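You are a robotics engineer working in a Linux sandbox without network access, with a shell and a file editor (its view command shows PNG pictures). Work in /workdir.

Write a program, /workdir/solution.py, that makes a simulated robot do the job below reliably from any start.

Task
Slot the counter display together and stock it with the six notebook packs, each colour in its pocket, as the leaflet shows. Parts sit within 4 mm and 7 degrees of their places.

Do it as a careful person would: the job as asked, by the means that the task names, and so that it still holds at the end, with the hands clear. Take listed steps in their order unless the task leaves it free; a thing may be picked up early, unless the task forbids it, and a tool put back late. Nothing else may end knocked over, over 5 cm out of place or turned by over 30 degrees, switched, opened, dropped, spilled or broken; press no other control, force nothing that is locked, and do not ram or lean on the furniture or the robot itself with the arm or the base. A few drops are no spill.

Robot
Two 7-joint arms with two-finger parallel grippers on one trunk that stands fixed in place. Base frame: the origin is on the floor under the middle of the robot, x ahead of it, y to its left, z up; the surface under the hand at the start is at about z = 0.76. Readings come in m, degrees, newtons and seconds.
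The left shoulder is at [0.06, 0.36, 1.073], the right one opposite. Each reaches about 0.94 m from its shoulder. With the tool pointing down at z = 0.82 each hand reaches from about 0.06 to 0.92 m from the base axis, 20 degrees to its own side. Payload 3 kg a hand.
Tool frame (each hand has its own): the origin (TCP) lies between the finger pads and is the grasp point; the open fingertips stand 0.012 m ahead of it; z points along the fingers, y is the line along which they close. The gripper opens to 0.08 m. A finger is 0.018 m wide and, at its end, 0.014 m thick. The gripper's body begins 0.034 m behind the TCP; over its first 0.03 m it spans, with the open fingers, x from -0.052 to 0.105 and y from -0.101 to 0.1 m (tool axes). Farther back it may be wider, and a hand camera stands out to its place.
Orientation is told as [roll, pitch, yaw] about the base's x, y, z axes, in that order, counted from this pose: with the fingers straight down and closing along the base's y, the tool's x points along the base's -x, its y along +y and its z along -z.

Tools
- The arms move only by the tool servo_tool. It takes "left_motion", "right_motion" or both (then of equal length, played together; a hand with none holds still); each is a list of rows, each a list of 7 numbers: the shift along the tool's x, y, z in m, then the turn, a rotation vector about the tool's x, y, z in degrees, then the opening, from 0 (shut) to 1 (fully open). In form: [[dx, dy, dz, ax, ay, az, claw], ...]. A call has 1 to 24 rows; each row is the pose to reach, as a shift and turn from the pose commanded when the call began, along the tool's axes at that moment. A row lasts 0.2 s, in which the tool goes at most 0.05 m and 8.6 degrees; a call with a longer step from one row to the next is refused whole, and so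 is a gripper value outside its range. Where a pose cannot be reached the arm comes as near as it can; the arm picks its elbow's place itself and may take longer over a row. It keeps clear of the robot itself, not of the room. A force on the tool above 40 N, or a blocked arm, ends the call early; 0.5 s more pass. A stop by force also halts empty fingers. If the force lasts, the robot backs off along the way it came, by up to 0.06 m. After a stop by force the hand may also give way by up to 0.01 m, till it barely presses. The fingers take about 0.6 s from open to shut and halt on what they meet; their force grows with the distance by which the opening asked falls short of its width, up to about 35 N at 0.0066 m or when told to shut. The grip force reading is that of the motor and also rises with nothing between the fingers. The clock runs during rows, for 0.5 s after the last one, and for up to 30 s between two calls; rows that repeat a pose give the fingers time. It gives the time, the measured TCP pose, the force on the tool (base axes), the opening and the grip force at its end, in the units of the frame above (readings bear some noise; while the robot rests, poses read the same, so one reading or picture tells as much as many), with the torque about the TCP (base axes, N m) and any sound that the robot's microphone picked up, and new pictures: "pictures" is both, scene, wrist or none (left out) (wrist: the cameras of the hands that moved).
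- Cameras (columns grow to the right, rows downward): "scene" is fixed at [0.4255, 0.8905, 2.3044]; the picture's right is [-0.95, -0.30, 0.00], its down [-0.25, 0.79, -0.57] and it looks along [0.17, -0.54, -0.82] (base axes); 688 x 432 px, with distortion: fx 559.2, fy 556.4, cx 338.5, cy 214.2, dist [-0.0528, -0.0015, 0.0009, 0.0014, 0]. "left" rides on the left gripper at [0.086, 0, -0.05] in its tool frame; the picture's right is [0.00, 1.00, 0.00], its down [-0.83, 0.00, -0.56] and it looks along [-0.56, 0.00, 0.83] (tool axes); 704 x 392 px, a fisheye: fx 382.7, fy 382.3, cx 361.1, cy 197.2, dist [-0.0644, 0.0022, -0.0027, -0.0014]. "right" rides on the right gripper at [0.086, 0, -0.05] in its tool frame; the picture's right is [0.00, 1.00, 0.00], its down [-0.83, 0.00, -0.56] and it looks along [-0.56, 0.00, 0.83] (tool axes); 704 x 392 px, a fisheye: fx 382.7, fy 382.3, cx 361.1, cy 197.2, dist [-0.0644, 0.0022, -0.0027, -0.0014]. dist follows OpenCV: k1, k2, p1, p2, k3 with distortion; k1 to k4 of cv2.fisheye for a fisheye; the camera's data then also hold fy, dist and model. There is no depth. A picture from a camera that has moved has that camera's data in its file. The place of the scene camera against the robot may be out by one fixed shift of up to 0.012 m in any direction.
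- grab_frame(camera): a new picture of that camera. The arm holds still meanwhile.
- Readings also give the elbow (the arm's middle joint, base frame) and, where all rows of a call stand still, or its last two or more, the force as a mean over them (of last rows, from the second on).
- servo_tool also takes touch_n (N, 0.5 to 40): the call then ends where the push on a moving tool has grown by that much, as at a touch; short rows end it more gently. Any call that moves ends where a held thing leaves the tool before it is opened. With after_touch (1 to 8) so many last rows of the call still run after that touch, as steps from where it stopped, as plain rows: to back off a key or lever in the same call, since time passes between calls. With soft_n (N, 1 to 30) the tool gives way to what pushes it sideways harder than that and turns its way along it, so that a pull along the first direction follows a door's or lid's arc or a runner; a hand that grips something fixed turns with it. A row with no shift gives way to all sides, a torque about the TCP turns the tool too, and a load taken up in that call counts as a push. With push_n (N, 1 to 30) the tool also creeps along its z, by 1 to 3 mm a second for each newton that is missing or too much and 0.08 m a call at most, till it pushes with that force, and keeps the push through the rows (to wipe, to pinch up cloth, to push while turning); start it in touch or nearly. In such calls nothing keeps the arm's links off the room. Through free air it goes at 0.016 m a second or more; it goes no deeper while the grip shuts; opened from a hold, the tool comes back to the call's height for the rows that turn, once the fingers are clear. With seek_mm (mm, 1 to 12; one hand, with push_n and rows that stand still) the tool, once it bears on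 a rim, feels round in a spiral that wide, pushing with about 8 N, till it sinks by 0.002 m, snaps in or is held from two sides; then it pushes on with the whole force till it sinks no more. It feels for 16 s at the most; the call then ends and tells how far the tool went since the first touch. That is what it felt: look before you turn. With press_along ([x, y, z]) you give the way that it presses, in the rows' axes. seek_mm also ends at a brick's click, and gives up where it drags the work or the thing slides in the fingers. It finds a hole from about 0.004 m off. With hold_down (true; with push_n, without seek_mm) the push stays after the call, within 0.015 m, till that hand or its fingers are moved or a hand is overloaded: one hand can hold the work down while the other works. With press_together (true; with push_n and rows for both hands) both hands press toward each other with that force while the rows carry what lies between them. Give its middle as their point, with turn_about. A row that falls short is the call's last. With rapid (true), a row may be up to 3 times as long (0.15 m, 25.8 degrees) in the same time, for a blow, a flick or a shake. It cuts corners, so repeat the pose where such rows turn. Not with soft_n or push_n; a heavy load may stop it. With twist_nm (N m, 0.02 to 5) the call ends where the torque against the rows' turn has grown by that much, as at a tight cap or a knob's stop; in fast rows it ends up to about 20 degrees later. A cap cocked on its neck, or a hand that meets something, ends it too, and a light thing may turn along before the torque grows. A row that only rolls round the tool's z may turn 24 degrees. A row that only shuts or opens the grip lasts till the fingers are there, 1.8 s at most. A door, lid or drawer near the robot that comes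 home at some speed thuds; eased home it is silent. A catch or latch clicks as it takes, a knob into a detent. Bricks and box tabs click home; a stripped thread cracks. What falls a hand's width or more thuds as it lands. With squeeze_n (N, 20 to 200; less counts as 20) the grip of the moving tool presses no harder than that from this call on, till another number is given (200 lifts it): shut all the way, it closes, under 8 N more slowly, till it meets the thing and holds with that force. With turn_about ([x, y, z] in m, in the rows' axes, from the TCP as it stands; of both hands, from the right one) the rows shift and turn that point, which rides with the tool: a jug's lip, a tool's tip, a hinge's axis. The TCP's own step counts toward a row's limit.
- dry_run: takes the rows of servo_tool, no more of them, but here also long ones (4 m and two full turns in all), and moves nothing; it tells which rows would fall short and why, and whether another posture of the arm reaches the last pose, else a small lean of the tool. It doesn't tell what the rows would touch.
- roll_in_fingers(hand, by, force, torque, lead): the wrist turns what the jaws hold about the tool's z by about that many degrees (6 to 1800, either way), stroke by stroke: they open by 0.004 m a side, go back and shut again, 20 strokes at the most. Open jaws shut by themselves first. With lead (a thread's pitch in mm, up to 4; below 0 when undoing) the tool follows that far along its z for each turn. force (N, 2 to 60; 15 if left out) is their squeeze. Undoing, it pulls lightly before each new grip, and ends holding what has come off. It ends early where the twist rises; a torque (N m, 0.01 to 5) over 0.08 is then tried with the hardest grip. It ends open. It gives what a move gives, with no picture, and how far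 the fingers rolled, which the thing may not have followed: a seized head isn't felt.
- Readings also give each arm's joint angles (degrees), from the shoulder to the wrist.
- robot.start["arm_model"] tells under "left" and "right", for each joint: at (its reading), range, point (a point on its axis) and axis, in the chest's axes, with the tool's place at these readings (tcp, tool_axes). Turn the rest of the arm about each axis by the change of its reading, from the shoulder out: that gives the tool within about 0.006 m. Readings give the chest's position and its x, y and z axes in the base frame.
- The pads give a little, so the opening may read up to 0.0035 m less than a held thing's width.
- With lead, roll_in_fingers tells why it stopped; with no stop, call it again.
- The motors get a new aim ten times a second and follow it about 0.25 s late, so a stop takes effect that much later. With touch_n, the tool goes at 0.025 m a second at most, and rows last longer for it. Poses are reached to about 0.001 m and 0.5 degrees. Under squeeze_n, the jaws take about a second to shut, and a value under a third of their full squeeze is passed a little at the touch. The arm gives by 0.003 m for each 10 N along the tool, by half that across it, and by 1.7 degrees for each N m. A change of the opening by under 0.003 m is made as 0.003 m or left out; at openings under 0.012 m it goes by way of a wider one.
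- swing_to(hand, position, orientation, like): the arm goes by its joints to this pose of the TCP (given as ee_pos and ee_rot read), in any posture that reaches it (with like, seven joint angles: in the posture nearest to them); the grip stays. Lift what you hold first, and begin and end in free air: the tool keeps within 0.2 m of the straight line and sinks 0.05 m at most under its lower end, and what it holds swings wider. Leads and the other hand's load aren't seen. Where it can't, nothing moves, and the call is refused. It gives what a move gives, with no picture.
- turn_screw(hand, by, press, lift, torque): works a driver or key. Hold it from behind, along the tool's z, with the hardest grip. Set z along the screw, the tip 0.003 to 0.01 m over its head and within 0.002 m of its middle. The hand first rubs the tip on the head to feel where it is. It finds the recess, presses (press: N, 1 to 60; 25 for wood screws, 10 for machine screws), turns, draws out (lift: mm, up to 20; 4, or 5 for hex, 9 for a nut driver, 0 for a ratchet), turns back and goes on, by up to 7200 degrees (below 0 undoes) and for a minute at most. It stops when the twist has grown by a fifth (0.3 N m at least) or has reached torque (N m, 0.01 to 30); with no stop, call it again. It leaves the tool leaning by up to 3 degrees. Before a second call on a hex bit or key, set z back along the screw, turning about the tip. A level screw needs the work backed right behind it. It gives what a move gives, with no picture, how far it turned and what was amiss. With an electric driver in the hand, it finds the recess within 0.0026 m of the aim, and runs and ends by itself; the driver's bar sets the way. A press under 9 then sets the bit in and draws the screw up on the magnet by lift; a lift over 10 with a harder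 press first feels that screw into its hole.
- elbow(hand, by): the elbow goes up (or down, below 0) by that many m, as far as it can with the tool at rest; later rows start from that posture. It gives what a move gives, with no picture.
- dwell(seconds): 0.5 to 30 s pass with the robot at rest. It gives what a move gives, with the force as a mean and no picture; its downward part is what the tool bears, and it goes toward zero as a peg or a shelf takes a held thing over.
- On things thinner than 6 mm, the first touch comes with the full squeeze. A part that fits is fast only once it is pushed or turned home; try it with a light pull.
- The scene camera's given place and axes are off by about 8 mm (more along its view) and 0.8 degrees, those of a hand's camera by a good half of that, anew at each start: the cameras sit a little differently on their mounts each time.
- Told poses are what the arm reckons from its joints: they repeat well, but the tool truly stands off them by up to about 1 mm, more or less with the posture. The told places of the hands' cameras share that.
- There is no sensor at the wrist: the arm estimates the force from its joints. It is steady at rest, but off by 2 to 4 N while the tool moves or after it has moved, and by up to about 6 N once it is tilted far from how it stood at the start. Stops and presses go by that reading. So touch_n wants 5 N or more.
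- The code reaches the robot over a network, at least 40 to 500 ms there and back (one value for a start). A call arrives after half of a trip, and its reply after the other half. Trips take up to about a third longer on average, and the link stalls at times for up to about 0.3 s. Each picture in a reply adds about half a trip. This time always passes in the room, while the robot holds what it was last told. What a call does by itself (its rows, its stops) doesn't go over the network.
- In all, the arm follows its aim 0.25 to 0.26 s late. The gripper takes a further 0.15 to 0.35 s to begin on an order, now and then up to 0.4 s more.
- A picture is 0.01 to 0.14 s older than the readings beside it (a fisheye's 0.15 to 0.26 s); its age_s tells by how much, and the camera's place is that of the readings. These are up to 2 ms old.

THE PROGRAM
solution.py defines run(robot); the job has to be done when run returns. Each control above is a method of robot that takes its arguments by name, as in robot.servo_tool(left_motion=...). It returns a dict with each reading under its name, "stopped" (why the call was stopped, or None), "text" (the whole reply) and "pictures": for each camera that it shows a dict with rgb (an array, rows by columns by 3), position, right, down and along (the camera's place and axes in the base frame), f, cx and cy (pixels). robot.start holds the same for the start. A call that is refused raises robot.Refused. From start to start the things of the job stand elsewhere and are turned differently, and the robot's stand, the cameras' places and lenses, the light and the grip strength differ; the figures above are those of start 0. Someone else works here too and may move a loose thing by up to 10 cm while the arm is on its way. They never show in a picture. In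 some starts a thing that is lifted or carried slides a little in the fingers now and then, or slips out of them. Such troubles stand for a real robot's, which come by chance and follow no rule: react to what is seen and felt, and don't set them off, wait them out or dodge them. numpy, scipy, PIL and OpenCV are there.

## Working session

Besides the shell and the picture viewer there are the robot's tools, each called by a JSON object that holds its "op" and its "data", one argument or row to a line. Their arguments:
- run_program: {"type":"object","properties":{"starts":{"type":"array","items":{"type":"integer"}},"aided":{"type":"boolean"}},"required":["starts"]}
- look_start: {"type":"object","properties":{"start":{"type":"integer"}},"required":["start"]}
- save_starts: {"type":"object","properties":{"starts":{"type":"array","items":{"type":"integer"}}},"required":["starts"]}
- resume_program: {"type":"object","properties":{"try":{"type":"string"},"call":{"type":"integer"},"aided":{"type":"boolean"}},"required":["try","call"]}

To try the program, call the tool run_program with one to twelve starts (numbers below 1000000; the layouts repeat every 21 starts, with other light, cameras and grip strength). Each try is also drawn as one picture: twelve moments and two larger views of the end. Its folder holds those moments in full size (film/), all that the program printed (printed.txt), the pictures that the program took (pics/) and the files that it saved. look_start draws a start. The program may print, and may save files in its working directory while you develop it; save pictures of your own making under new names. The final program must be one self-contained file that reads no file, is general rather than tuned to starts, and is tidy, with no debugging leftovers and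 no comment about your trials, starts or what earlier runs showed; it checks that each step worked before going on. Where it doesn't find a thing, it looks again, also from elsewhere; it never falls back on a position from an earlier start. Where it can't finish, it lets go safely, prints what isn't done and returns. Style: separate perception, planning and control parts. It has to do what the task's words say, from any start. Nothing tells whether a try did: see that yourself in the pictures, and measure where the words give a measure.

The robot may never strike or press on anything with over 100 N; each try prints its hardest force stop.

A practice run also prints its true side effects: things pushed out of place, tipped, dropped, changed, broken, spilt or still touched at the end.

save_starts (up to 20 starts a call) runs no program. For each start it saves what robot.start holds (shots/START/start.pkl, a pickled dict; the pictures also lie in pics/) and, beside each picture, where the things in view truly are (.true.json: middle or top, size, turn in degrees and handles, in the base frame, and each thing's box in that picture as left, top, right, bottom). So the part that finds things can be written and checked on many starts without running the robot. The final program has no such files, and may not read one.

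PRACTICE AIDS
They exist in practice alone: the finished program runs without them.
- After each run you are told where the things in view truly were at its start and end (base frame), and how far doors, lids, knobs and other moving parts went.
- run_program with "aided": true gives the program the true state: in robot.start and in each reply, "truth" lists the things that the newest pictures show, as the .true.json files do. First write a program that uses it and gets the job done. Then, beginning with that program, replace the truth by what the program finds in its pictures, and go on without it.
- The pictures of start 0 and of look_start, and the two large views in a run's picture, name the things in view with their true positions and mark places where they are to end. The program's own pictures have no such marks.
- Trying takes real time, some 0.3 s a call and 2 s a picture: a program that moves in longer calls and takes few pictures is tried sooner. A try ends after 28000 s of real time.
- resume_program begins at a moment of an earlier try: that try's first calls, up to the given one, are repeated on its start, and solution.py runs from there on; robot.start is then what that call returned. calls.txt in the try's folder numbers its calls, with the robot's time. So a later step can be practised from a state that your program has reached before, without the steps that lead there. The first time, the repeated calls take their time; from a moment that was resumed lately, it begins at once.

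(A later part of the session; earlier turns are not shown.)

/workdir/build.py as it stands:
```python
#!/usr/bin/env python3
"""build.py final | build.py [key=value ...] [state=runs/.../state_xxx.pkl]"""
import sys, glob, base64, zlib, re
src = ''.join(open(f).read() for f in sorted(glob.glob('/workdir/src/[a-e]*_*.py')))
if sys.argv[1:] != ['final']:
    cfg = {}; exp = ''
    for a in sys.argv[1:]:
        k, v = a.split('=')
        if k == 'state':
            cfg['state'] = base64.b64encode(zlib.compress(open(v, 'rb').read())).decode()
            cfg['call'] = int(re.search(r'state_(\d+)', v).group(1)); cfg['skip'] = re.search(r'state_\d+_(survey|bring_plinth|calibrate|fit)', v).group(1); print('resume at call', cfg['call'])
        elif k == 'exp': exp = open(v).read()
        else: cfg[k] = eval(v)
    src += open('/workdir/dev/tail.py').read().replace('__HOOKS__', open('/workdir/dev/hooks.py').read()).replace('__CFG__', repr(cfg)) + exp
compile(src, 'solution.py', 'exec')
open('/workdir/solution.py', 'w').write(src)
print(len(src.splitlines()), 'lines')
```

```bash
cd /workdir && ls && wc -l src/*.py dev/hooks.py dev/tail.py build.py && cat src/a_model.py
```

```text
build.py
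dev
pics
runs
shots
solution.py
src
src_026
start0
v
   410 src/a_model.py
   447 src/b_perception.py
   251 src/bb_search.py
   145 src/bc_table.py
   578 src/c_planning.py
   132 src/d_control.py
   665 src/e_job.py
    46 dev/hooks.py
    85 dev/tail.py
    17 build.py
  2776 total
"""Builds the counter display and stocks it, step by step as its leaflet shows.

Parts of this file:
  MODEL       shapes of the kit, of its racks and of the hands; the leaflet's places
  PERCEPTION  finds those shapes in the hand cameras' pictures
  PLANNING    reach, clearance, routes, grasps and the building site
  CONTROL     moves the arms and the fingers
  JOB         the leaflet's steps, each one checked before the next
"""
import copy
import functools
import itertools
from contextlib import suppress

import cv2
import numpy as np
from scipy.optimize import linear_sum_assignment
from scipy.spatial.transform import Rotation

# ======================================================================================
# MODEL
# A thing's frame: origin in the middle of its foot, x to the right, y to the back, z up.
# Lengths are in m and angles in degrees.
# ======================================================================================

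TABLE_Z = 0.76
HANDS = ("left", "right")
EX, EY, EZ = np.eye(3)


def pose(position=(0, 0, 0), yaw=0.0, pitch=0.0, roll=0.0):
    matrix = np.eye(4)
    matrix[:3, :3] = Rotation.from_euler("xyz", [roll, pitch, yaw], degrees=True).as_matrix()
    matrix[:3, 3] = position
    return matrix


def step_pose(step):
    """The pose(s) of a shift and a rotation vector, given as six numbers."""
    step = np.asarray(step, float)
    matrix = np.zeros(step.shape[:-1] + (4, 4))
    matrix[..., :3, :3] = Rotation.from_rotvec(step[..., 3:], degrees=True).as_matrix()
    matrix[..., :3, 3] = step[..., :3]
    matrix[..., 3, 3] = 1
    return matrix


def pose_step(matrix):
    return np.r_[matrix[:3, 3], Rotation.from_matrix(matrix[:3, :3]).as_rotvec(degrees=True)]


def inverse(matrix):
    result = np.eye(4)
    result[:3, :3] = matrix[:3, :3].T
    result[:3, 3] = -matrix[:3, :3].T @ matrix[:3, 3]
    return result


def rigid(matrix):
    """The pose, rid of the rounding errors that products of poses gather."""
    result, turn = matrix.copy(), matrix[:3, :3]
    result[:3, :3] = 1.5 * turn - 0.5 * turn @ turn.T @ turn
    return result


def apply(matrix, points):
    return np.asarray(points) @ matrix[:3, :3].T + matrix[:3, 3]


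def raised(matrix, height):
    return pose((0, 0, height)) @ matrix


def blend(start, end, share):
    return start @ step_pose(pose_step(inverse(start) @ end) * share)


def gap_between(first, second):
    """Distance and angle between two poses."""
    step = pose_step(inverse(first) @ second)
    return np.linalg.norm(step[:3]), np.linalg.norm(step[3:])


def yaw_of(matrix):
    return np.degrees(np.arctan2(matrix[1, 0], matrix[0, 0]))


def wrap(angle, period=360.0):
    return (angle + period / 2) % period - period / 2


def unit(vector):
    vector = np.asarray(vector, float)
    return vector / np.maximum(np.linalg.norm(vector, axis=-1, keepdims=True), 1e-12)


class Shape:
    """Boxes that fill a thing, and points along its edges with the two faces that meet there."""

    SPACING = 0.004

    def __init__(self):
        self.lows, self.highs = np.zeros((0, 3)), np.zeros((0, 3))
        self.edges = np.zeros((0, 6, 3))  # point, direction, then normal and breadth of each face
        self.lines = []                   # the two ends of each edge

    @property
    def size(self):
        return self.highs.max(0) - self.lows.min(0)

    @property
    def middle(self):
        return (self.highs.max(0) + self.lows.min(0)) / 2

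    @property
    def corners(self):
        return np.array([corner for ends in zip(self.lows, self.highs) for corner in itertools.product(*zip(*ends))])

    def fill(self, low, high):
        self.lows, self.highs = np.vstack([self.lows, low]), np.vstack([self.highs, high])
        return self

    def edge(self, start, end, *faces):
        start, end = np.asarray(start, float), np.asarray(end, float)
        count = max(1, round(np.linalg.norm(end - start) / self.SPACING))
        rows = np.tile([start, unit(end - start), *faces], (count, 1, 1))
        rows[:, 0] += np.outer((np.arange(count) + 0.5) / count, end - start)
        self.edges = np.concatenate([self.edges, rows])
        self.lines.append((start, end))

    def box(self, low, high, along=(0, 1, 2), foot=True):
        """A box with its edges along the given axes."""
        ends, size, axes = np.array([low, high], float), np.subtract(high, low), np.eye(3)
        for axis in along:
            a, b = [i for i in range(3) if i != axis]
            for i, j in itertools.product((0, 1), repeat=2):
                if b == 2 and j == 0 and not foot:
                    continue
                start = ends[0].copy()
                start[a], start[b] = ends[i, a], ends[j, b]
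                out_a, out_b = axes[a] * (2 * i - 1), axes[b] * (2 * j - 1)
                self.edge(start, start + axes[axis] * size[axis],
                          out_a, -out_b * size[b], out_b, -out_a * size[a])
        return self.fill(low, high)

    def block(self, x, y, top, bottom=0.0, at=(0, 0), **options):
        return self.box([at[0] - x / 2, at[1] - y / 2, bottom],
                        [at[0] + x / 2, at[1] + y / 2, top], **options)

    def recess(self, at, x, y, top, depth):
        """The rim of a slot or hole in a top face."""
        for out, half, run in ((EX, x / 2, EY * y / 2), (EY, y / 2, EX * x / 2)):
            for side in (-1, 1):
                middle = np.array([*at, top]) + side * half * out
                self.edge(middle - run, middle + run, EZ, side * out * 0.015, -side * out, -EZ * depth)

    def plate(self, outline, thickness):
        """A flat part in the x-z plane; the outline runs anticlockwise."""
        corners = np.array([[x, 0, z] for x, z in outline])
        sides = np.roll(corners, -1, 0) - corners
        outs, half = unit(np.cross(EY, sides)), EY * thickness / 2
        for i, (corner, side, out) in enumerate(zip(corners, sides, outs)):
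            if np.linalg.norm(side) > 0.003:
                for face in (-1, 1):
                    self.edge(corner + face * half, corner + side + face * half,
                              face * EY, -out * 0.02, out, -face * 2 * half)
            if unit(sides[i - 1]) @ out > 0.3:
                self.edge(corner - half, corner + half, out, side, outs[i - 1], -sides[i - 1])
        return self


PLATE = 0.004                                   # thickness of panels and boards
PLINTH_TOP, SLOT_DEPTH = 0.026, 0.018
SLOT_X, SLOT_Y = (-0.11, 0.0, 0.11), -0.0105
HOLE_X, HOLE_Y = (-0.055, 0.055), 0.0745
NOTCH_AT = (-0.0567, -0.0189, 0.0189, 0.0567)   # along a panel, from its low end
NOTCH_ENTRY = 0.0265                            # how high a board is when it enters the notches
BOARD_HEIGHT = {"price board": 0.045, "low board": 0.075, "high board": 0.105, "tall board": 0.135}
POST_SIDE, POST_LENGTH, POST_SLOT = 0.014, 0.2535, 0.025
PACK_THICKNESS = 0.029
RACK_FLOOR = 0.006


def plinth_shape():
    shape = Shape().block(0.27, 0.193, PLINTH_TOP)
    for x in SLOT_X:
        shape.recess((x, SLOT_Y), 0.0046, 0.1412, PLINTH_TOP, SLOT_DEPTH)
    for x in HOLE_X:
        shape.recess((x, HOLE_Y), 0.0148, 0.0148, PLINTH_TOP, SLOT_DEPTH)
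    return shape


def panel_shape():
    shape, flat, notch, bevel, t = Shape(), 0.0133, 0.0024, 0.0018, PLATE / 2
    outline = [(-0.07, bevel), (-0.07 + bevel, 0), (0.07 - bevel, 0), (0.07, bevel)]
    for at, height in reversed(list(zip(NOTCH_AT, BOARD_HEIGHT.values()))):
        top = height + SLOT_DEPTH
        outline += [(at + flat, top), (at + notch + bevel, top), (at + notch, top - bevel),
                    (at + notch, top - 0.028), (at - notch, top - 0.028), (at - notch, top - bevel),
                    (at - notch - bevel, top), (at - flat, top)]
        shape.fill([at - flat, -t, 0], [at - notch, t, top])
        shape.fill([at - notch, -t, 0], [at + notch, t, top - 0.028])
        shape.fill([at + notch, -t, 0], [at + flat, t, top])
        if at < NOTCH_AT[-1]:
            shape.fill([at + flat, -t, 0], [at + flat + 0.0056, t, top + 0.007])
            shape.fill([at + flat + 0.0056, -t, 0], [at + flat + 0.0112, t, top + 0.022])
    return shape.plate(outline, PLATE)


def board_shape(height, slots=SLOT_X):
    shape, slot, bevel, t, deep = Shape(), 0.0024, 0.0018, PLATE / 2, height - 0.0275
    outline, left = [(-0.125, height), (-0.125, 0)], -0.125
    for x in slots:
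        outline += [(x - slot - bevel, 0), (x - slot, bevel), (x - slot, deep),
                    (x + slot, deep), (x + slot, bevel), (x + slot + bevel, 0)]
        shape.fill([left, -t, 0], [x - slot, t, height])
        shape.fill([x - slot, -t, deep], [x + slot, t, height])
        left = x + slot
    shape.fill([left, -t, 0], [0.125, t, height])
    return shape.plate(outline + [(0.125, 0), (0.125, height)], PLATE)


def post_shape():
    """Its slot runs along its y."""
    half, slot, bevel, top, floor = POST_SIDE / 2, 0.0024, 0.0012, POST_LENGTH, POST_LENGTH - POST_SLOT
    side = [(half, 0), (half, top), (slot + bevel, top), (slot, top - bevel), (slot, floor)]
    shape = Shape().plate(side + [(-x, z) for x, z in reversed(side)], POST_SIDE)
    shape.fill([-half, -half, 0], [half, half, floor])
    return shape.fill([-half, -half, floor], [-slot, half, top]).fill([slot, -half, floor], [half, half, top])


def pack_shape():
    tray = Shape().block(0.1, 0.03, 0.034)
    return tray.block(0.09, PACK_THICKNESS, 0.147, 0.034, foot=False)


def board_rack_shape():
    shape = Shape().block(0.2, 0.297, RACK_FLOOR, along=(1,))
    for row, side in itertools.product(range(8), (-1, 1)):
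        shape.block(0.2, 0.006, 0.022, RACK_FLOOR, (0, -0.14 + 0.04 * row + side * 0.0055), foot=False)
    return shape


def pack_rack_shape():
    shape = Shape().block(0.252, 0.166, RACK_FLOOR, along=(1,))
    for y, side in itertools.product((-0.06, 0, 0.06), (-1, 1)):
        shape.block(0.252, 0.006, 0.026, RACK_FLOOR, (0, y + side * 0.02), foot=False)
    return shape


SHAPES = {
    "plinth": plinth_shape(),
    "panel": panel_shape(),
    **{name: board_shape(height) for name, height in BOARD_HEIGHT.items()},
    "header": board_shape(0.075, ()),
    "low riser": Shape().block(0.101, 0.03, 0.03),
    "tall riser": Shape().block(0.101, 0.03, 0.06),
    "pack": pack_shape(),
    "post": post_shape(),
    "board rack": board_rack_shape(),
    "pack rack": pack_rack_shape(),
    "post stand": Shape().block(0.15, 0.06, 0.005, foot=False).block(0.15, 0.04, 0.0335, 0.005, foot=False),
}

# Colours as (red - green, blue - green) over the sum, after balancing on the table.
COLOURS = {
    "white": (0.0, -0.01), "wood": (0.11, -0.11), "yellow": (0.12, -0.38), "navy": (-0.10, 0.30),
    "red": (0.52, 0.0), "pink": (0.28, 0.12), "purple": (0.32, 0.23), "blue": (-0.28, 0.29),
    "green": (-0.42, -0.33), "orange": (0.30, -0.29),
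}
PRINTED = {"header": 0.0, "price board": -0.125}    # from where on their fronts bear red words
KIND_COLOUR = {"panel": "navy", "header": "yellow", "pack": "white", **dict.fromkeys(BOARD_HEIGHT, "white")}

# The leaflet's pockets, by rows from the front, each as (left, right).
POCKETS = (("blue", "orange"), ("red", "green"), ("pink", "purple"))
POCKET_FLOOR = (0.0, 0.03, 0.06)
# No finger fits into a pocket beside a part, so these are let go from up to this high over its floor.
POCKETED = {"low riser": 0.103, "tall riser": 0.123, "pack": 0.014}

# What the racks hold, and where.
BOARD_RACK = [(kind, pose((-0.009 * (kind == "panel"), -0.14 + 0.04 * row, RACK_FLOOR)))
              for row, kind in enumerate(("price board", "header", "low board", "high board",
                                          "panel", "panel", "panel", "tall board"))]
PACK_RACK = [("pack", pose((x, y, RACK_FLOOR))) for y in (-0.06, 0, 0.06) for x in (-0.065, 0.065)]
POST_STAND = [("post", pose((x, 0, RACK_FLOOR), yaw=90)) for x in (-0.04, 0.04)]


def panel_place(x):
    return pose((x, SLOT_Y, PLINTH_TOP - SLOT_DEPTH), yaw=90)


def board_place(kind):
    return pose((0, SLOT_Y + NOTCH_AT[list(BOARD_HEIGHT).index(kind)], PLINTH_TOP))


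def pocket_place(row, side, height=0.0):
    y = SLOT_Y + (NOTCH_AT[row] + NOTCH_AT[row + 1]) / 2
    return pose(((-0.055, 0.055)[side], y, PLINTH_TOP + height))


def post_place(x):
    return pose((x, HOLE_Y, PLINTH_TOP - SLOT_DEPTH), yaw=90)


HEADER_PLACE = pose((0, HOLE_Y, PLINTH_TOP - SLOT_DEPTH + POST_LENGTH - POST_SLOT))


class Step:
    """One of the leaflet's steps: the name of a part and its place on the plinth, later the part itself."""

    def __init__(self, name, place):
        self.name, self.place, self.part = name, place, None


def leaflet():
    steps = [Step("panel", panel_place(x)) for x in SLOT_X]
    steps += [Step(kind, board_place(kind)) for kind in BOARD_HEIGHT]
    steps += [Step(kind, pocket_place(row, side)) for row, kind in ((1, "low riser"), (2, "tall riser"))
              for side in (0, 1)]
    steps += [Step(f"{colour} pack", pocket_place(row, side, POCKET_FLOOR[row]))
              for row, colours in enumerate(POCKETS) for side, colour in enumerate(colours)]
    return steps + [Step("post", post_place(x)) for x in HOLE_X] + [Step("header", HEADER_PLACE)]


class Body:
    """A thing in the room, where it is believed to be."""

    def __init__(self, kind, place, shape=None):
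        self.kind, self.pose = kind, place
        self.shape = shape or SHAPES[kind]
        self.colour = KIND_COLOUR.get(kind, "wood")
        self.name = kind
        self.snags = []                 # grips that did not work
        self.homes = []                 # poses that it may fall into

    @property
    def middle(self):
        return apply(self.pose, self.shape.middle)


TABLE = Body("table", pose((0, 0, TABLE_Z)), Shape().fill([0.3, -1.5, -0.1], [1.5, 1.5, 0]))


def half_turns(shape):
    """The turns that bring a shape's bounding box onto itself."""
    middle = pose(shape.middle)
    rolls = range(0, 360, 90 if abs(shape.size[1] - shape.size[2]) < 1e-6 else 180)
    return [middle @ pose(yaw=yaw, roll=roll) @ inverse(middle) for roll in rolls for yaw in (0, 180)]


def same_outline(shape):
    """The turns that bring a shape onto itself."""
    corners = shape.corners
    return [turn for turn in half_turns(shape)
            if np.abs(apply(turn, corners)[:, None] - corners).max(2).min(1).max() < 0.0005]


def laid_flat(body):
    """The body's pose with a face flat on the table, if it is close to that."""
    up = body.pose[:3, np.argmax(np.abs(body.pose[2, :3]))]
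    up = up * np.sign(up[2])
    middle = pose(body.middle)
    place = middle @ step_pose([0, 0, 0, *np.degrees(np.cross(up, EZ))]) @ inverse(middle) @ body.pose
    height = apply(place, body.shape.corners)[:, 2].min() - TABLE_Z
    return raised(place, -height) if up[2] > np.cos(np.radians(4)) and abs(height) < 0.003 else None


def loaded(kind, contents=()):
    """A thing that stands on the table, followed by the things that it holds."""
    return [Body(kind, np.eye(4)), *(Body(part, place) for part, place in contents)]


def move_bodies(bodies, motion):
    for body in bodies:
        body.pose = rigid(motion @ body.pose)


def place_bodies(bodies, place):
    """Puts the first body at the place, and takes the others along."""
    move_bodies(bodies, place @ inverse(bodies[0].pose))


FULL_OPENING, FINGER_TIP = 0.08, 0.012


def finger_shape(opening):
    shape = Shape()
    for side in (-1, 1):
        for x, inner, outer, z0, z1 in ((0.009, 0, 0.017, 0.003, FINGER_TIP),
                                        (0.0095, 0, 0.021, -0.009, 0.003),
                                        (0.0105, 0.002, 0.0265, -0.034, -0.009)):
            y0, y1 = sorted((side * (opening / 2 + inner), side * (opening / 2 + outer)))
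            shape.fill([-x, y0, z0], [x, y1, z1])
    return shape


PALM = (Shape()
        .fill([-0.021, -0.102, -0.05], [0.021, 0.102, -0.034])
        .fill([-0.032, -0.104, -0.105], [0.032, 0.104, -0.05])
        .fill([-0.053, -0.04, -0.075], [-0.028, 0.04, -0.034])
        .fill([0.03, -0.015, -0.1], [0.07, 0.015, -0.055])
        .fill([0.065, -0.025, -0.075], [0.106, 0.025, -0.034])
        .fill([-0.05, -0.05, -0.28], [0.05, 0.05, -0.105]))


FOREARM_END = Shape().fill([-0.055, -0.06, -0.2], [0.055, 0.06, 0.1])


def hand_bodies(tool, opening):
    return [Body("fingers", tool, finger_shape(opening)), Body("palm", tool, PALM)]
```

```bash
cd /workdir && cat src/b_perception.py
```

```text
# ======================================================================================
# PERCEPTION
# ======================================================================================

WORK_AREA = ((0.33, 1.08), (-0.68, 0.68))

# How a thing on the table is first spotted: a colour, the heights at which it shows, its blur,
# where on the thing it is, the thing's possible turns, and how far off the spot may be.
ANY_TURN, HALF_TURN, FACING = range(0, 360, 30), range(0, 180, 30), range(-150, -29, 30)
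CLUES = {
    "plinth": ("wood", [0.026], 0.045, (0, 0), ANY_TURN, 0.045),
    "board rack": ("navy", [0.09, 0.12], 0.025, (0, 0.06), FACING, 0.06),
    "pack rack": ("cover", [0.1, 0.13], 0.05, (0, 0), FACING, 0.07),
    "post stand": ("wood", [0.15, 0.18, 0.21, 0.24], 0.004, (0.04, 0), ANY_TURN, 0.025),
    "low riser": ("wood", [0.025], 0.012, (0, 0), HALF_TURN, 0.03),
    "tall riser": ("wood", [0.045], 0.012, (0, 0), HALF_TURN, 0.03),
}


def spread_out(image, blur):
    size = 2 * int(blur) + 1
    return cv2.GaussianBlur(cv2.dilate(image, np.ones((size, size))), (0, 0), blur * 0.7)


def direction_bins(normals):
    """Which of a view's edge maps goes with each direction across an edge."""
    return np.rint(np.arctan2(normals[..., 1], normals[..., 0]) * (View.BINS / np.pi)).astype(np.int32) % View.BINS


class View:
    """One picture of a hand's fisheye camera, with that camera's place."""

    BINS = 8

    def __init__(self, picture, hand, mount, tools, openings):
        self.hand, self.rgb = hand, np.asarray(picture["rgb"])
        axes = np.array([picture["right"], picture["down"], picture["along"]], float).T
        self.told = np.eye(4)
        self.told[:3, :3] = Rotation.from_matrix(axes).as_matrix()
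        self.told[:3, 3] = picture["position"]
        self.pose = self.told @ mount
        self.focus = np.array([picture["f"], picture.get("fy", picture["f"])], np.float32)
        self.centre = np.array([picture["cx"], picture["cy"]], np.float32)
        self.dist = [float(k) for k in picture["dist"][:4]]
        self.limit = np.array(self.rgb.shape[1::-1]) - 1
        self.hands = [body for h in HANDS for body in hand_bodies(tools[h], openings[h])
                      if h != hand or body.kind == "fingers"]
        self.image = np.sqrt(cv2.GaussianBlur(self.rgb.astype(np.float32), (0, 0), 0.7) + 12) * 20
        self.maps = {}

    def project(self, points):
        return self.project_local(apply(inverse(self.pose), points))

    def project_local(self, local):
        radius = np.hypot(local[..., 0], local[..., 1]) + 1e-9
        angle = np.minimum(np.arctan2(radius, local[..., 2]), 1.4)
        a, (k1, k2, k3, k4) = angle * angle, self.dist
        scale = angle * (1 + a * (k1 + a * (k2 + a * (k3 + a * k4)))) / radius
        return local[..., :2] * scale[..., None] * self.focus + self.centre

    def shows(self, pixels, border=5):
        inside = np.all((pixels >= border) & (pixels <= self.limit - border), axis=-1)
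        return inside & (np.linalg.norm(pixels - self.centre, axis=-1) < 0.97 * self.focus[0])

    def read(self, image, pixels, *layer):
        """The image's values at the nearest pixels. Maps of bytes stand for values from 0 to 1."""
        at = np.clip(pixels + 0.5, 0, self.limit).astype(np.int32)
        values = image[(*layer, at[..., 1], at[..., 0])]
        return values * np.float32(1 / 255) if image.dtype == np.uint8 else values

    def chroma(self):
        if "chroma" not in self.maps:
            smooth = cv2.GaussianBlur(self.rgb.astype(np.float32), (0, 0), 1.0) + 2
            sample = smooth[::6, ::6].reshape(-1, 3)
            tint = np.abs(sample / sample.mean(1, keepdims=True) - 1).max(1)
            grey = sample[(tint < 0.13) & (sample[:, 1] > 70)]
            white = np.median(grey, 0) if len(grey) > 100 else np.array([175.0, 180.0, 172.0])
            red, green, blue = cv2.split(smooth / white.astype(np.float32))
            total = red + green + blue
            self.maps["chroma"] = ((red - green) / total, (blue - green) / total, total / 3)
        return self.maps["chroma"]

    def colour_map(self, colour, blur=0.0):
        """How much each pixel has that colour, from 0 to 1."""
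        if (colour, blur) not in self.maps:
            if blur:
                result = cv2.GaussianBlur(self.colour_map(colour), (0, 0), blur)
            else:
                a, b, light = self.chroma()
                if colour == "cover":
                    result = np.max([self.colour_map(c) for row in POCKETS for c in row], axis=0)
                else:
                    a0, b0 = COLOURS[colour]
                    width = 0.045 + 0.2 * np.hypot(a0, b0)
                    result = 1 / (1 + (((a - a0) ** 2 + (b - b0) ** 2) / np.float32(width ** 2)) ** 3)
                    floor = {"white": 0.3, "wood": 0.12}.get(colour, 0.04)
                    result = (255 * result * np.clip(light / floor - 0.5, 0, 1)).astype(np.uint8)
                result[[0, -1]], result[:, [0, -1]] = 0, 0
            self.maps[colour, blur] = result
        return self.maps[colour, blur]

    def edge_maps(self, blur=0.0):
        """For each direction across an edge, how much of such an edge each pixel shows."""
        if ("edges", blur) not in self.maps:
            if blur:
                result = [spread_out(layer, blur) for layer in self.edge_maps()]
            else:
                gx, gy = (cv2.Sobel(self.image, cv2.CV_32F, *d, scale=0.125) for d in ((1, 0), (0, 1)))
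                xx, xy, yy = (cv2.GaussianBlur((p * q).sum(2), (0, 0), 0.7)
                              for p, q in ((gx, gx), (gx, gy), (gy, gy)))
                result = []
                for angle in np.arange(self.BINS) * 2 * np.pi / self.BINS:
                    across = (xx - yy) * np.float32(np.cos(angle)) + xy * np.float32(2 * np.sin(angle))
                    across = np.sqrt(np.maximum(across - 0.4 * (xx + yy), 0))
                    result.append((255 * across / (across + 5)).astype(np.uint8))
            result = np.array(result)
            result[:, [0, -1]], result[:, :, [0, -1]] = 0, 0
            self.maps["edges", blur] = result
        return self.maps["edges", blur]


def free_share(eye, points, body, margin):
    """How much of the way from the eye to each point is free of the body, grown by the margin."""
    to_local = inverse(body.pose)
    start = apply(to_local, eye)
    ray = apply(to_local, points) - start
    ray = 1 / np.where(np.abs(ray) < 1e-9, 1e-9, ray)

    def entry(lows, highs, rays):
        one, two = (lows - margin - start) * rays[:, None], (highs + margin - start) * rays[:, None]
        enter, leave = np.minimum(one, two).max(2), np.maximum(one, two).min(2)
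        return np.where((enter < leave) & (enter < 1) & (leave > 0), enter, 1).min(1)

    lows, highs = body.shape.lows, body.shape.highs
    shares = entry(lows.min(0)[None], highs.max(0)[None], ray)
    crossing = shares < 1
    if len(lows) > 1 and crossing.any():
        shares[crossing] = entry(lows, highs, ray[crossing])
    return shares


def hidden(eye, points, body, margin):
    return free_share(eye, points, body, margin) < 1


def in_sight(view, points, others, own=None):
    keep = view.shows(view.project(points))
    for body in [*view.hands, *others]:
        if keep.any():
            margin = -0.0003 if body is own else 0.002 if body in view.hands else 0.0007
            keep[keep] = ~hidden(view.pose[:3, 3], points[keep], body, margin)
    return keep


class Outline:
    """The points on a body's edges that a view should show."""

    def __init__(self, view, body, scene, most=400):
        self.view, self.body = view, body
        edges = body.shape.edges
        eye = apply(inverse(body.pose), view.pose[:3, 3])
        facing = np.einsum("nkj,nj->nk", edges[:, (2, 4)], eye - edges[:, 0]) > 0
        edges, facing = edges[facing.any(1)], facing[facing.any(1)]
        keep = in_sight(view, apply(body.pose, edges[:, 0]), {*scene, body}, body)
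        edges, facing = edges[keep], facing[keep]
        pixels, along, *across = (view.project(apply(body.pose, edges[:, 0] + offset)) for offset in
                                  (0, edges[:, 1] * 1e-3, edges[:, 3] * 0.1, edges[:, 5] * 0.1))
        normals = unit(along - pixels)[:, ::-1] * (1, -1)
        breadth = np.stack([((p - pixels) * normals).sum(1) * 10 for p in across], 1)
        rim = ~facing.all(1)
        inward = np.where(facing[:, 0], breadth[:, 0], breadth[:, 1])
        normals[inward > 0] *= -1
        keep = (rim | (np.abs(breadth).min(1) > 3.5)) & (np.linalg.norm(along - pixels, axis=1) > 0.25)
        keep = np.flatnonzero(keep)
        if len(keep) > most:
            keep = keep[np.linspace(0, len(keep) - 1, most).astype(int)]
        self.local, self.directions = edges[keep, 0], edges[keep, 1]
        self.normals, self.rim = normals[keep], rim[keep]

    def __len__(self):
        return len(self.local)

    @property
    def points(self):
        return apply(self.body.pose, self.local)

    def match(self, reach):
        """Looks across the edge for it: the pixels found, and how clear each is."""
        view, normals = self.view, self.normals
        pixels = view.project(self.points)
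        offsets = np.arange(-reach - 1, reach + 1.01, 0.5)
        line = pixels[:, None] + offsets[:, None] * normals[:, None]
        profile = 0
        for side in (-1.5, 0, 1.5):
            at = (line + side * normals[:, None, ::-1] * (1, -1)).astype(np.float32)
            profile = profile + cv2.remap(view.image, at[..., 0], at[..., 1], cv2.INTER_CUBIC,
                                          borderMode=cv2.BORDER_REPLICATE) / 3
        slope = np.linalg.norm(profile[:, 2:] - profile[:, :-2], axis=2)
        before, at, after = slope[:, :-2], slope[:, 1:-1], slope[:, 2:]
        offsets, line = offsets[2:-2], line[:, 2:-2]
        merit = np.where((at >= before) & (at > after), at / (at + 10), 0)
        merit = merit * np.exp(-(offsets / reach) ** 2)
        if self.body.colour != "white":
            colour, out = view.colour_map(self.body.colour), 2 * normals[:, None]
            contrast = view.read(colour, line - out) - view.read(colour, line + out)
            merit = merit * np.where(self.rim[:, None], 1 + 0.8 * contrast, 1)
        pick = np.arange(len(self)), merit.argmax(1)
        bend = np.minimum(before[pick] - 2 * at[pick] + after[pick], -1e-6)
        offset = offsets[pick[1]] + np.clip(0.25 * (before[pick] - after[pick]) / bend, -0.5, 0.5)
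        clear = np.where(merit[pick] > 0, np.clip((at[pick] - 2.5) / 7, 0, 1), 0)
        return pixels + offset[:, None] * normals, clear

    def edginess(self, pixels, blur=0.0):
        """How much of an edge that runs the expected way the picture shows at those pixels."""
        return self.view.read(self.view.edge_maps(blur), pixels, direction_bins(self.normals))

    def borne_out(self):
        found, _ = self.match(2.5)
        miss = np.linalg.norm(found - self.view.project(self.points), axis=1)
        return (miss < 1.3) & (self.edginess(found) > 0.25)


def outlines(views, bodies, scene, most=400):
    found = (Outline(view, body, scene, most) for view in views for body in bodies)
    return [outline for outline in found if len(outline)]


def support(views, bodies, scene):
    """The share of the expected edge points that the pictures bear out."""
    good = total = 0
    for outline in outlines(views, bodies, scene):
        good, total = good + outline.borne_out().sum(), total + len(outline)
    return good / (total + 5)


def search(views, bodies, scene, frame, spans, budget=4000, finest=1.5):
    """Moves the bodies as one, within +-spans along and about the frame's axes, to where
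    edges and colours fit best. Returns the score of that fit."""
    lines = outlines(views, bodies, scene, max(30, 240 // len(bodies)))
    if sum(map(len, lines)) < 10:
        return 0.0
    spans, to_frame = np.asarray(spans, float), inverse(frame)
    axes = np.flatnonzero(spans)

    def pixels_of(line, steps):
        to_camera = (inverse(line.view.pose) @ frame @ step_pose(steps) @ to_frame).astype(np.float32)
        local = line.points.astype(np.float32) @ to_camera[:, :3, :3].transpose(0, 2, 1)
        return line.view.project_local(local + to_camera[:, None, :3, 3])

    def score(steps, grain):
        total, blur = np.zeros(len(steps)), grain / 2 if grain > 2 else 0.0
        for line in lines:
            view, pixels = line.view, pixels_of(line, steps)
            total += line.edginess(pixels, blur).sum(1)
            if line.body.colour != "white" or line.body.kind == "pack":
                name = "cover" if line.body.kind == "pack" else line.body.colour
                colour, out = view.colour_map(name, blur), max(2, 0.7 * grain) * line.normals[line.rim]
                inside = view.read(colour, pixels[:, line.rim] - out)
                outside = view.read(colour, pixels[:, line.rim] + out)
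                total += (inside - 0.7 * outside).sum(1) * (0.3 if name == "cover" else 0.8)
        return total / (sum(map(len, lines)) + 15)

    probe = np.vstack([np.zeros(6), np.diag(spans * 0.01)[axes]])
    moved = np.concatenate([((p[1:] - p[0]) * line.normals).sum(2) for line in lines
                            for p in [pixels_of(line, probe)]], axis=1)
    range_px = np.percentile(np.abs(moved), 85, axis=1) * 100
    grain = finest
    while np.prod(2 * np.ceil(range_px / grain) + 1) > budget:
        grain *= 2
    counts = np.maximum(np.ceil(range_px / grain), 1).astype(int)
    stride = spans[axes] / counts

    def grid(ranges):
        steps = np.zeros((int(np.prod([len(r) for r in ranges])), 6))
        steps[:, axes] = np.array(list(itertools.product(*ranges))) * stride
        return steps

    steps = grid([range(-n, n + 1) for n in counts])
    while True:
        scores = score(steps, grain)
        best = np.argsort(-scores)[:24]
        if grain <= finest:
            break
        grain, stride = grain / 2, stride / 2
        steps = (steps[best, None] + grid([(-1, 0, 1)] * len(axes))).reshape(-1, 6)
        steps = np.unique(steps.round(7), axis=0)
    move_bodies(bodies, frame @ step_pose(steps[best[0]]) @ to_frame)
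    return float(scores[best[0]])


class Freedom:
    """Six unknowns of a fit: bodies move together in a frame, or views each in their own.
    The spread says how far along and about each axis they are expected to move."""

    def __init__(self, members, spread, frame=None):
        self.members, self.frame, self.moved = list(members), frame, np.zeros(6)
        self.spread = np.maximum(np.asarray(spread, float), [1e-6] * 3 + [1e-4] * 3)

    def slopes(self, line, points, gradient):
        """How the points' distances across their edges change with the six unknowns."""
        if line.body in self.members:
            frame, sign = self.frame, 1
        elif line.view in self.members:
            frame, sign = line.view.pose, -1
        else:
            return np.zeros((len(points), 6))
        turning = np.cross(points - frame[:3, 3], gradient) * np.pi / 180
        return sign * np.hstack([gradient @ frame[:3, :3], turning @ frame[:3, :3]])

    def move(self, step):
        self.moved += step
        if self.frame is None:
            for view in self.members:
                view.pose = view.pose @ step_pose(step)
        else:
            move_bodies(self.members, self.frame @ step_pose(step) @ inverse(self.frame))
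            self.frame = rigid(self.frame @ step_pose(step))


def refine(views, bodies, scene, freedoms, reaches=(4, 2.5, 2)):
    """Robust least squares on the distances between expected and seen edges.
    Returns the spread that is left in each freedom's unknowns."""
    spread = np.concatenate([freedom.spread for freedom in freedoms])
    normal = np.eye(len(spread))
    for reach in reaches:
        lines = outlines(views, bodies, scene)
        matches = [line.match(reach) for line in lines]
        for _ in range(3):
            normal = np.eye(len(spread))
            pull = -np.concatenate([freedom.moved for freedom in freedoms]) / spread
            for line, (found, clear) in zip(lines, matches):
                points = line.points
                pixels = line.view.project(points + np.vstack([np.zeros(3), np.eye(3) * 1e-5])[:, None])
                gradient = ((pixels[1:] - pixels[0]) * line.normals).sum(2).T * 1e5
                miss = ((found - pixels[0]) * line.normals).sum(1)
                slopes = np.hstack([f.slopes(line, points, gradient) for f in freedoms]) * spread
                weight = clear / (1 + (miss / (0.3 * reach)) ** 2)
                normal += slopes.T @ (slopes * weight[:, None])
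                pull += slopes.T @ (weight * miss)
            step = np.linalg.solve(normal, pull) * spread
            for freedom, part in zip(freedoms, step.reshape(-1, 6)):
                freedom.move(part)
    return (np.sqrt(np.diag(np.linalg.inv(normal))) * spread).reshape(-1, 6)


def fit_near(views, part, beside, scene, frame, spans, freedoms):
    """Refines a part, with the bodies beside it, from where it should be and from the best place
    within the spans. The second has to fit clearly better. Returns the support of the chosen fit."""
    movable = [part, *beside, *views]
    start, fits = [thing.pose for thing in movable], []
    for searching in (False, True):
        for thing, place in zip(movable, start):
            thing.pose = place
        if searching:
            search(views, [part], scene, frame, spans, budget=2500)
        refine(views, [part, *beside], scene, freedoms())
        fits.append((support(views, [part], scene) + 0.06 * (not searching), [thing.pose for thing in movable]))
    fit, places = max(fits, key=lambda result: result[0])
    for thing, place in zip(movable, places):
        thing.pose = place
    return fit


def on_table(bodies, shift=0.02, turn=10.0):
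    """The freedom of bodies that stand on the table with the first of them."""
    return Freedom(bodies, [shift, shift, 0, 0, 0, turn], pose(bodies[0].middle))


def unsteady(views, shift=0.0005, turn=0.1):
    """The freedoms of cameras that truly stand a little off their told places."""
    return [Freedom([view], [shift] * 3 + [turn] * 3) for view in views]


def colour_peaks(views, colour, heights, blur, scene, most):
    """Places on the table over which the views show that colour at those heights."""
    cell = 0.005
    x, y = np.meshgrid(np.arange(*WORK_AREA[0], cell), np.arange(*WORK_AREA[1], cell), indexing="ij")
    total, count = np.zeros(x.size), np.zeros(x.size)
    for view, height in itertools.product(views, heights):
        points = np.stack([x.ravel(), y.ravel(), np.full(x.size, TABLE_Z + height)], -1)
        seen = in_sight(view, points, [])
        shown = seen * view.read(view.colour_map(colour), view.project(points))
        lit = np.flatnonzero(shown > 0.1)
        beyond = view.pose[:3, 3] + 1.5 * unit(points[lit] - view.pose[:3, 3])
        for body in scene:
            explained = lit[hidden(view.pose[:3, 3], beyond, body, 0.004)]
            seen[explained], shown[explained] = False, 0
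        total, count = total + shown, count + seen
    level = total / np.maximum(count, 0.5 + len(heights) / 2)
    level = cv2.GaussianBlur(level.reshape(x.shape), (0, 0), blur / cell)
    peaks = []
    while len(peaks) < most and level.max() > 0.12:
        at = np.unravel_index(level.argmax(), level.shape)
        peaks.append(np.array([x[at], y[at], TABLE_Z]))
        level[np.hypot(x - x[at], y - y[at]) < 0.02 + 2 * blur] = 0
    return peaks


def hunt(views, bodies, scene, starts, shift, turn):
    """Tries the first body, with the others on it, near each start pose and leaves it at the best."""
    def search_from(start, spans, **options):
        place_bodies(bodies, start)
        return search(views, bodies, [*scene, *bodies], start, spans, **options), bodies[0].pose

    found = [search_from(start, [shift, shift, 0, 0, 0, turn], budget=600, finest=5.0) for start in starts]
    found.sort(key=lambda result: -result[0])
    found = [search_from(start, [0.01, 0.01, 0, 0, 0, 5], budget=600) for _, start in found[:5]]
    if not found:
        return 0.0
    score, best = max(found, key=lambda result: result[0])
    place_bodies(bodies, best)
    refine(views, bodies, [*scene, *bodies], [on_table(bodies), *unsteady(views, 0.001, 0.2)])
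    return score


def find(views, bodies, scene):
    """Looks for a thing that stands on the table, with what it holds, by its colour and then by
    its edges. Tells how well it fits."""
    colour, heights, blur, offset, yaws, shift = CLUES[bodies[0].kind]
    peaks = colour_peaks(views, colour, heights, blur, scene, 3)
    starts = [pose(peak, yaw) @ pose(-np.array([*offset, 0])) for peak in peaks for yaw in yaws]
    return hunt(views, bodies, scene, starts, shift, 15)


def find_loose(views, kinds, scene):
    """The best fitting loose thing of one of these kinds that is not yet part of the scene."""
    found = [(find(views, [body], scene), body) for body in (Body(kind, np.eye(4)) for kind in sorted(kinds))]
    found = [(score, body) for score, body in found if support(views, [body], scene) > 0.55]
    return max(found, key=lambda result: result[0])[1] if found else None


def pack_colours(views, packs, scene):
    """The colour of each pack's front cover; each colour is given once."""
    names = [name for row in POCKETS for name in row]
    cover = np.array([[x, -0.0152, z] for x in np.linspace(-0.03, 0.035, 9) for z in np.linspace(0.05, 0.138, 12)])
    misfit = np.ones((len(packs), len(names)))
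    for row, pack in enumerate(packs):
        points, tints = apply(pack.pose, cover), []
        for view in views:
            pixels = view.project(points[in_sight(view, points, scene, pack)])
            tints.extend(np.transpose([view.read(channel, pixels) for channel in view.chroma()[:2]]))
        if tints:
            misfit[row] = np.linalg.norm(np.median(tints, 0) - [COLOURS[name] for name in names], axis=1)
    _, columns = linear_sum_assignment(misfit ** 2)
    return [names[column] for column in columns]
```

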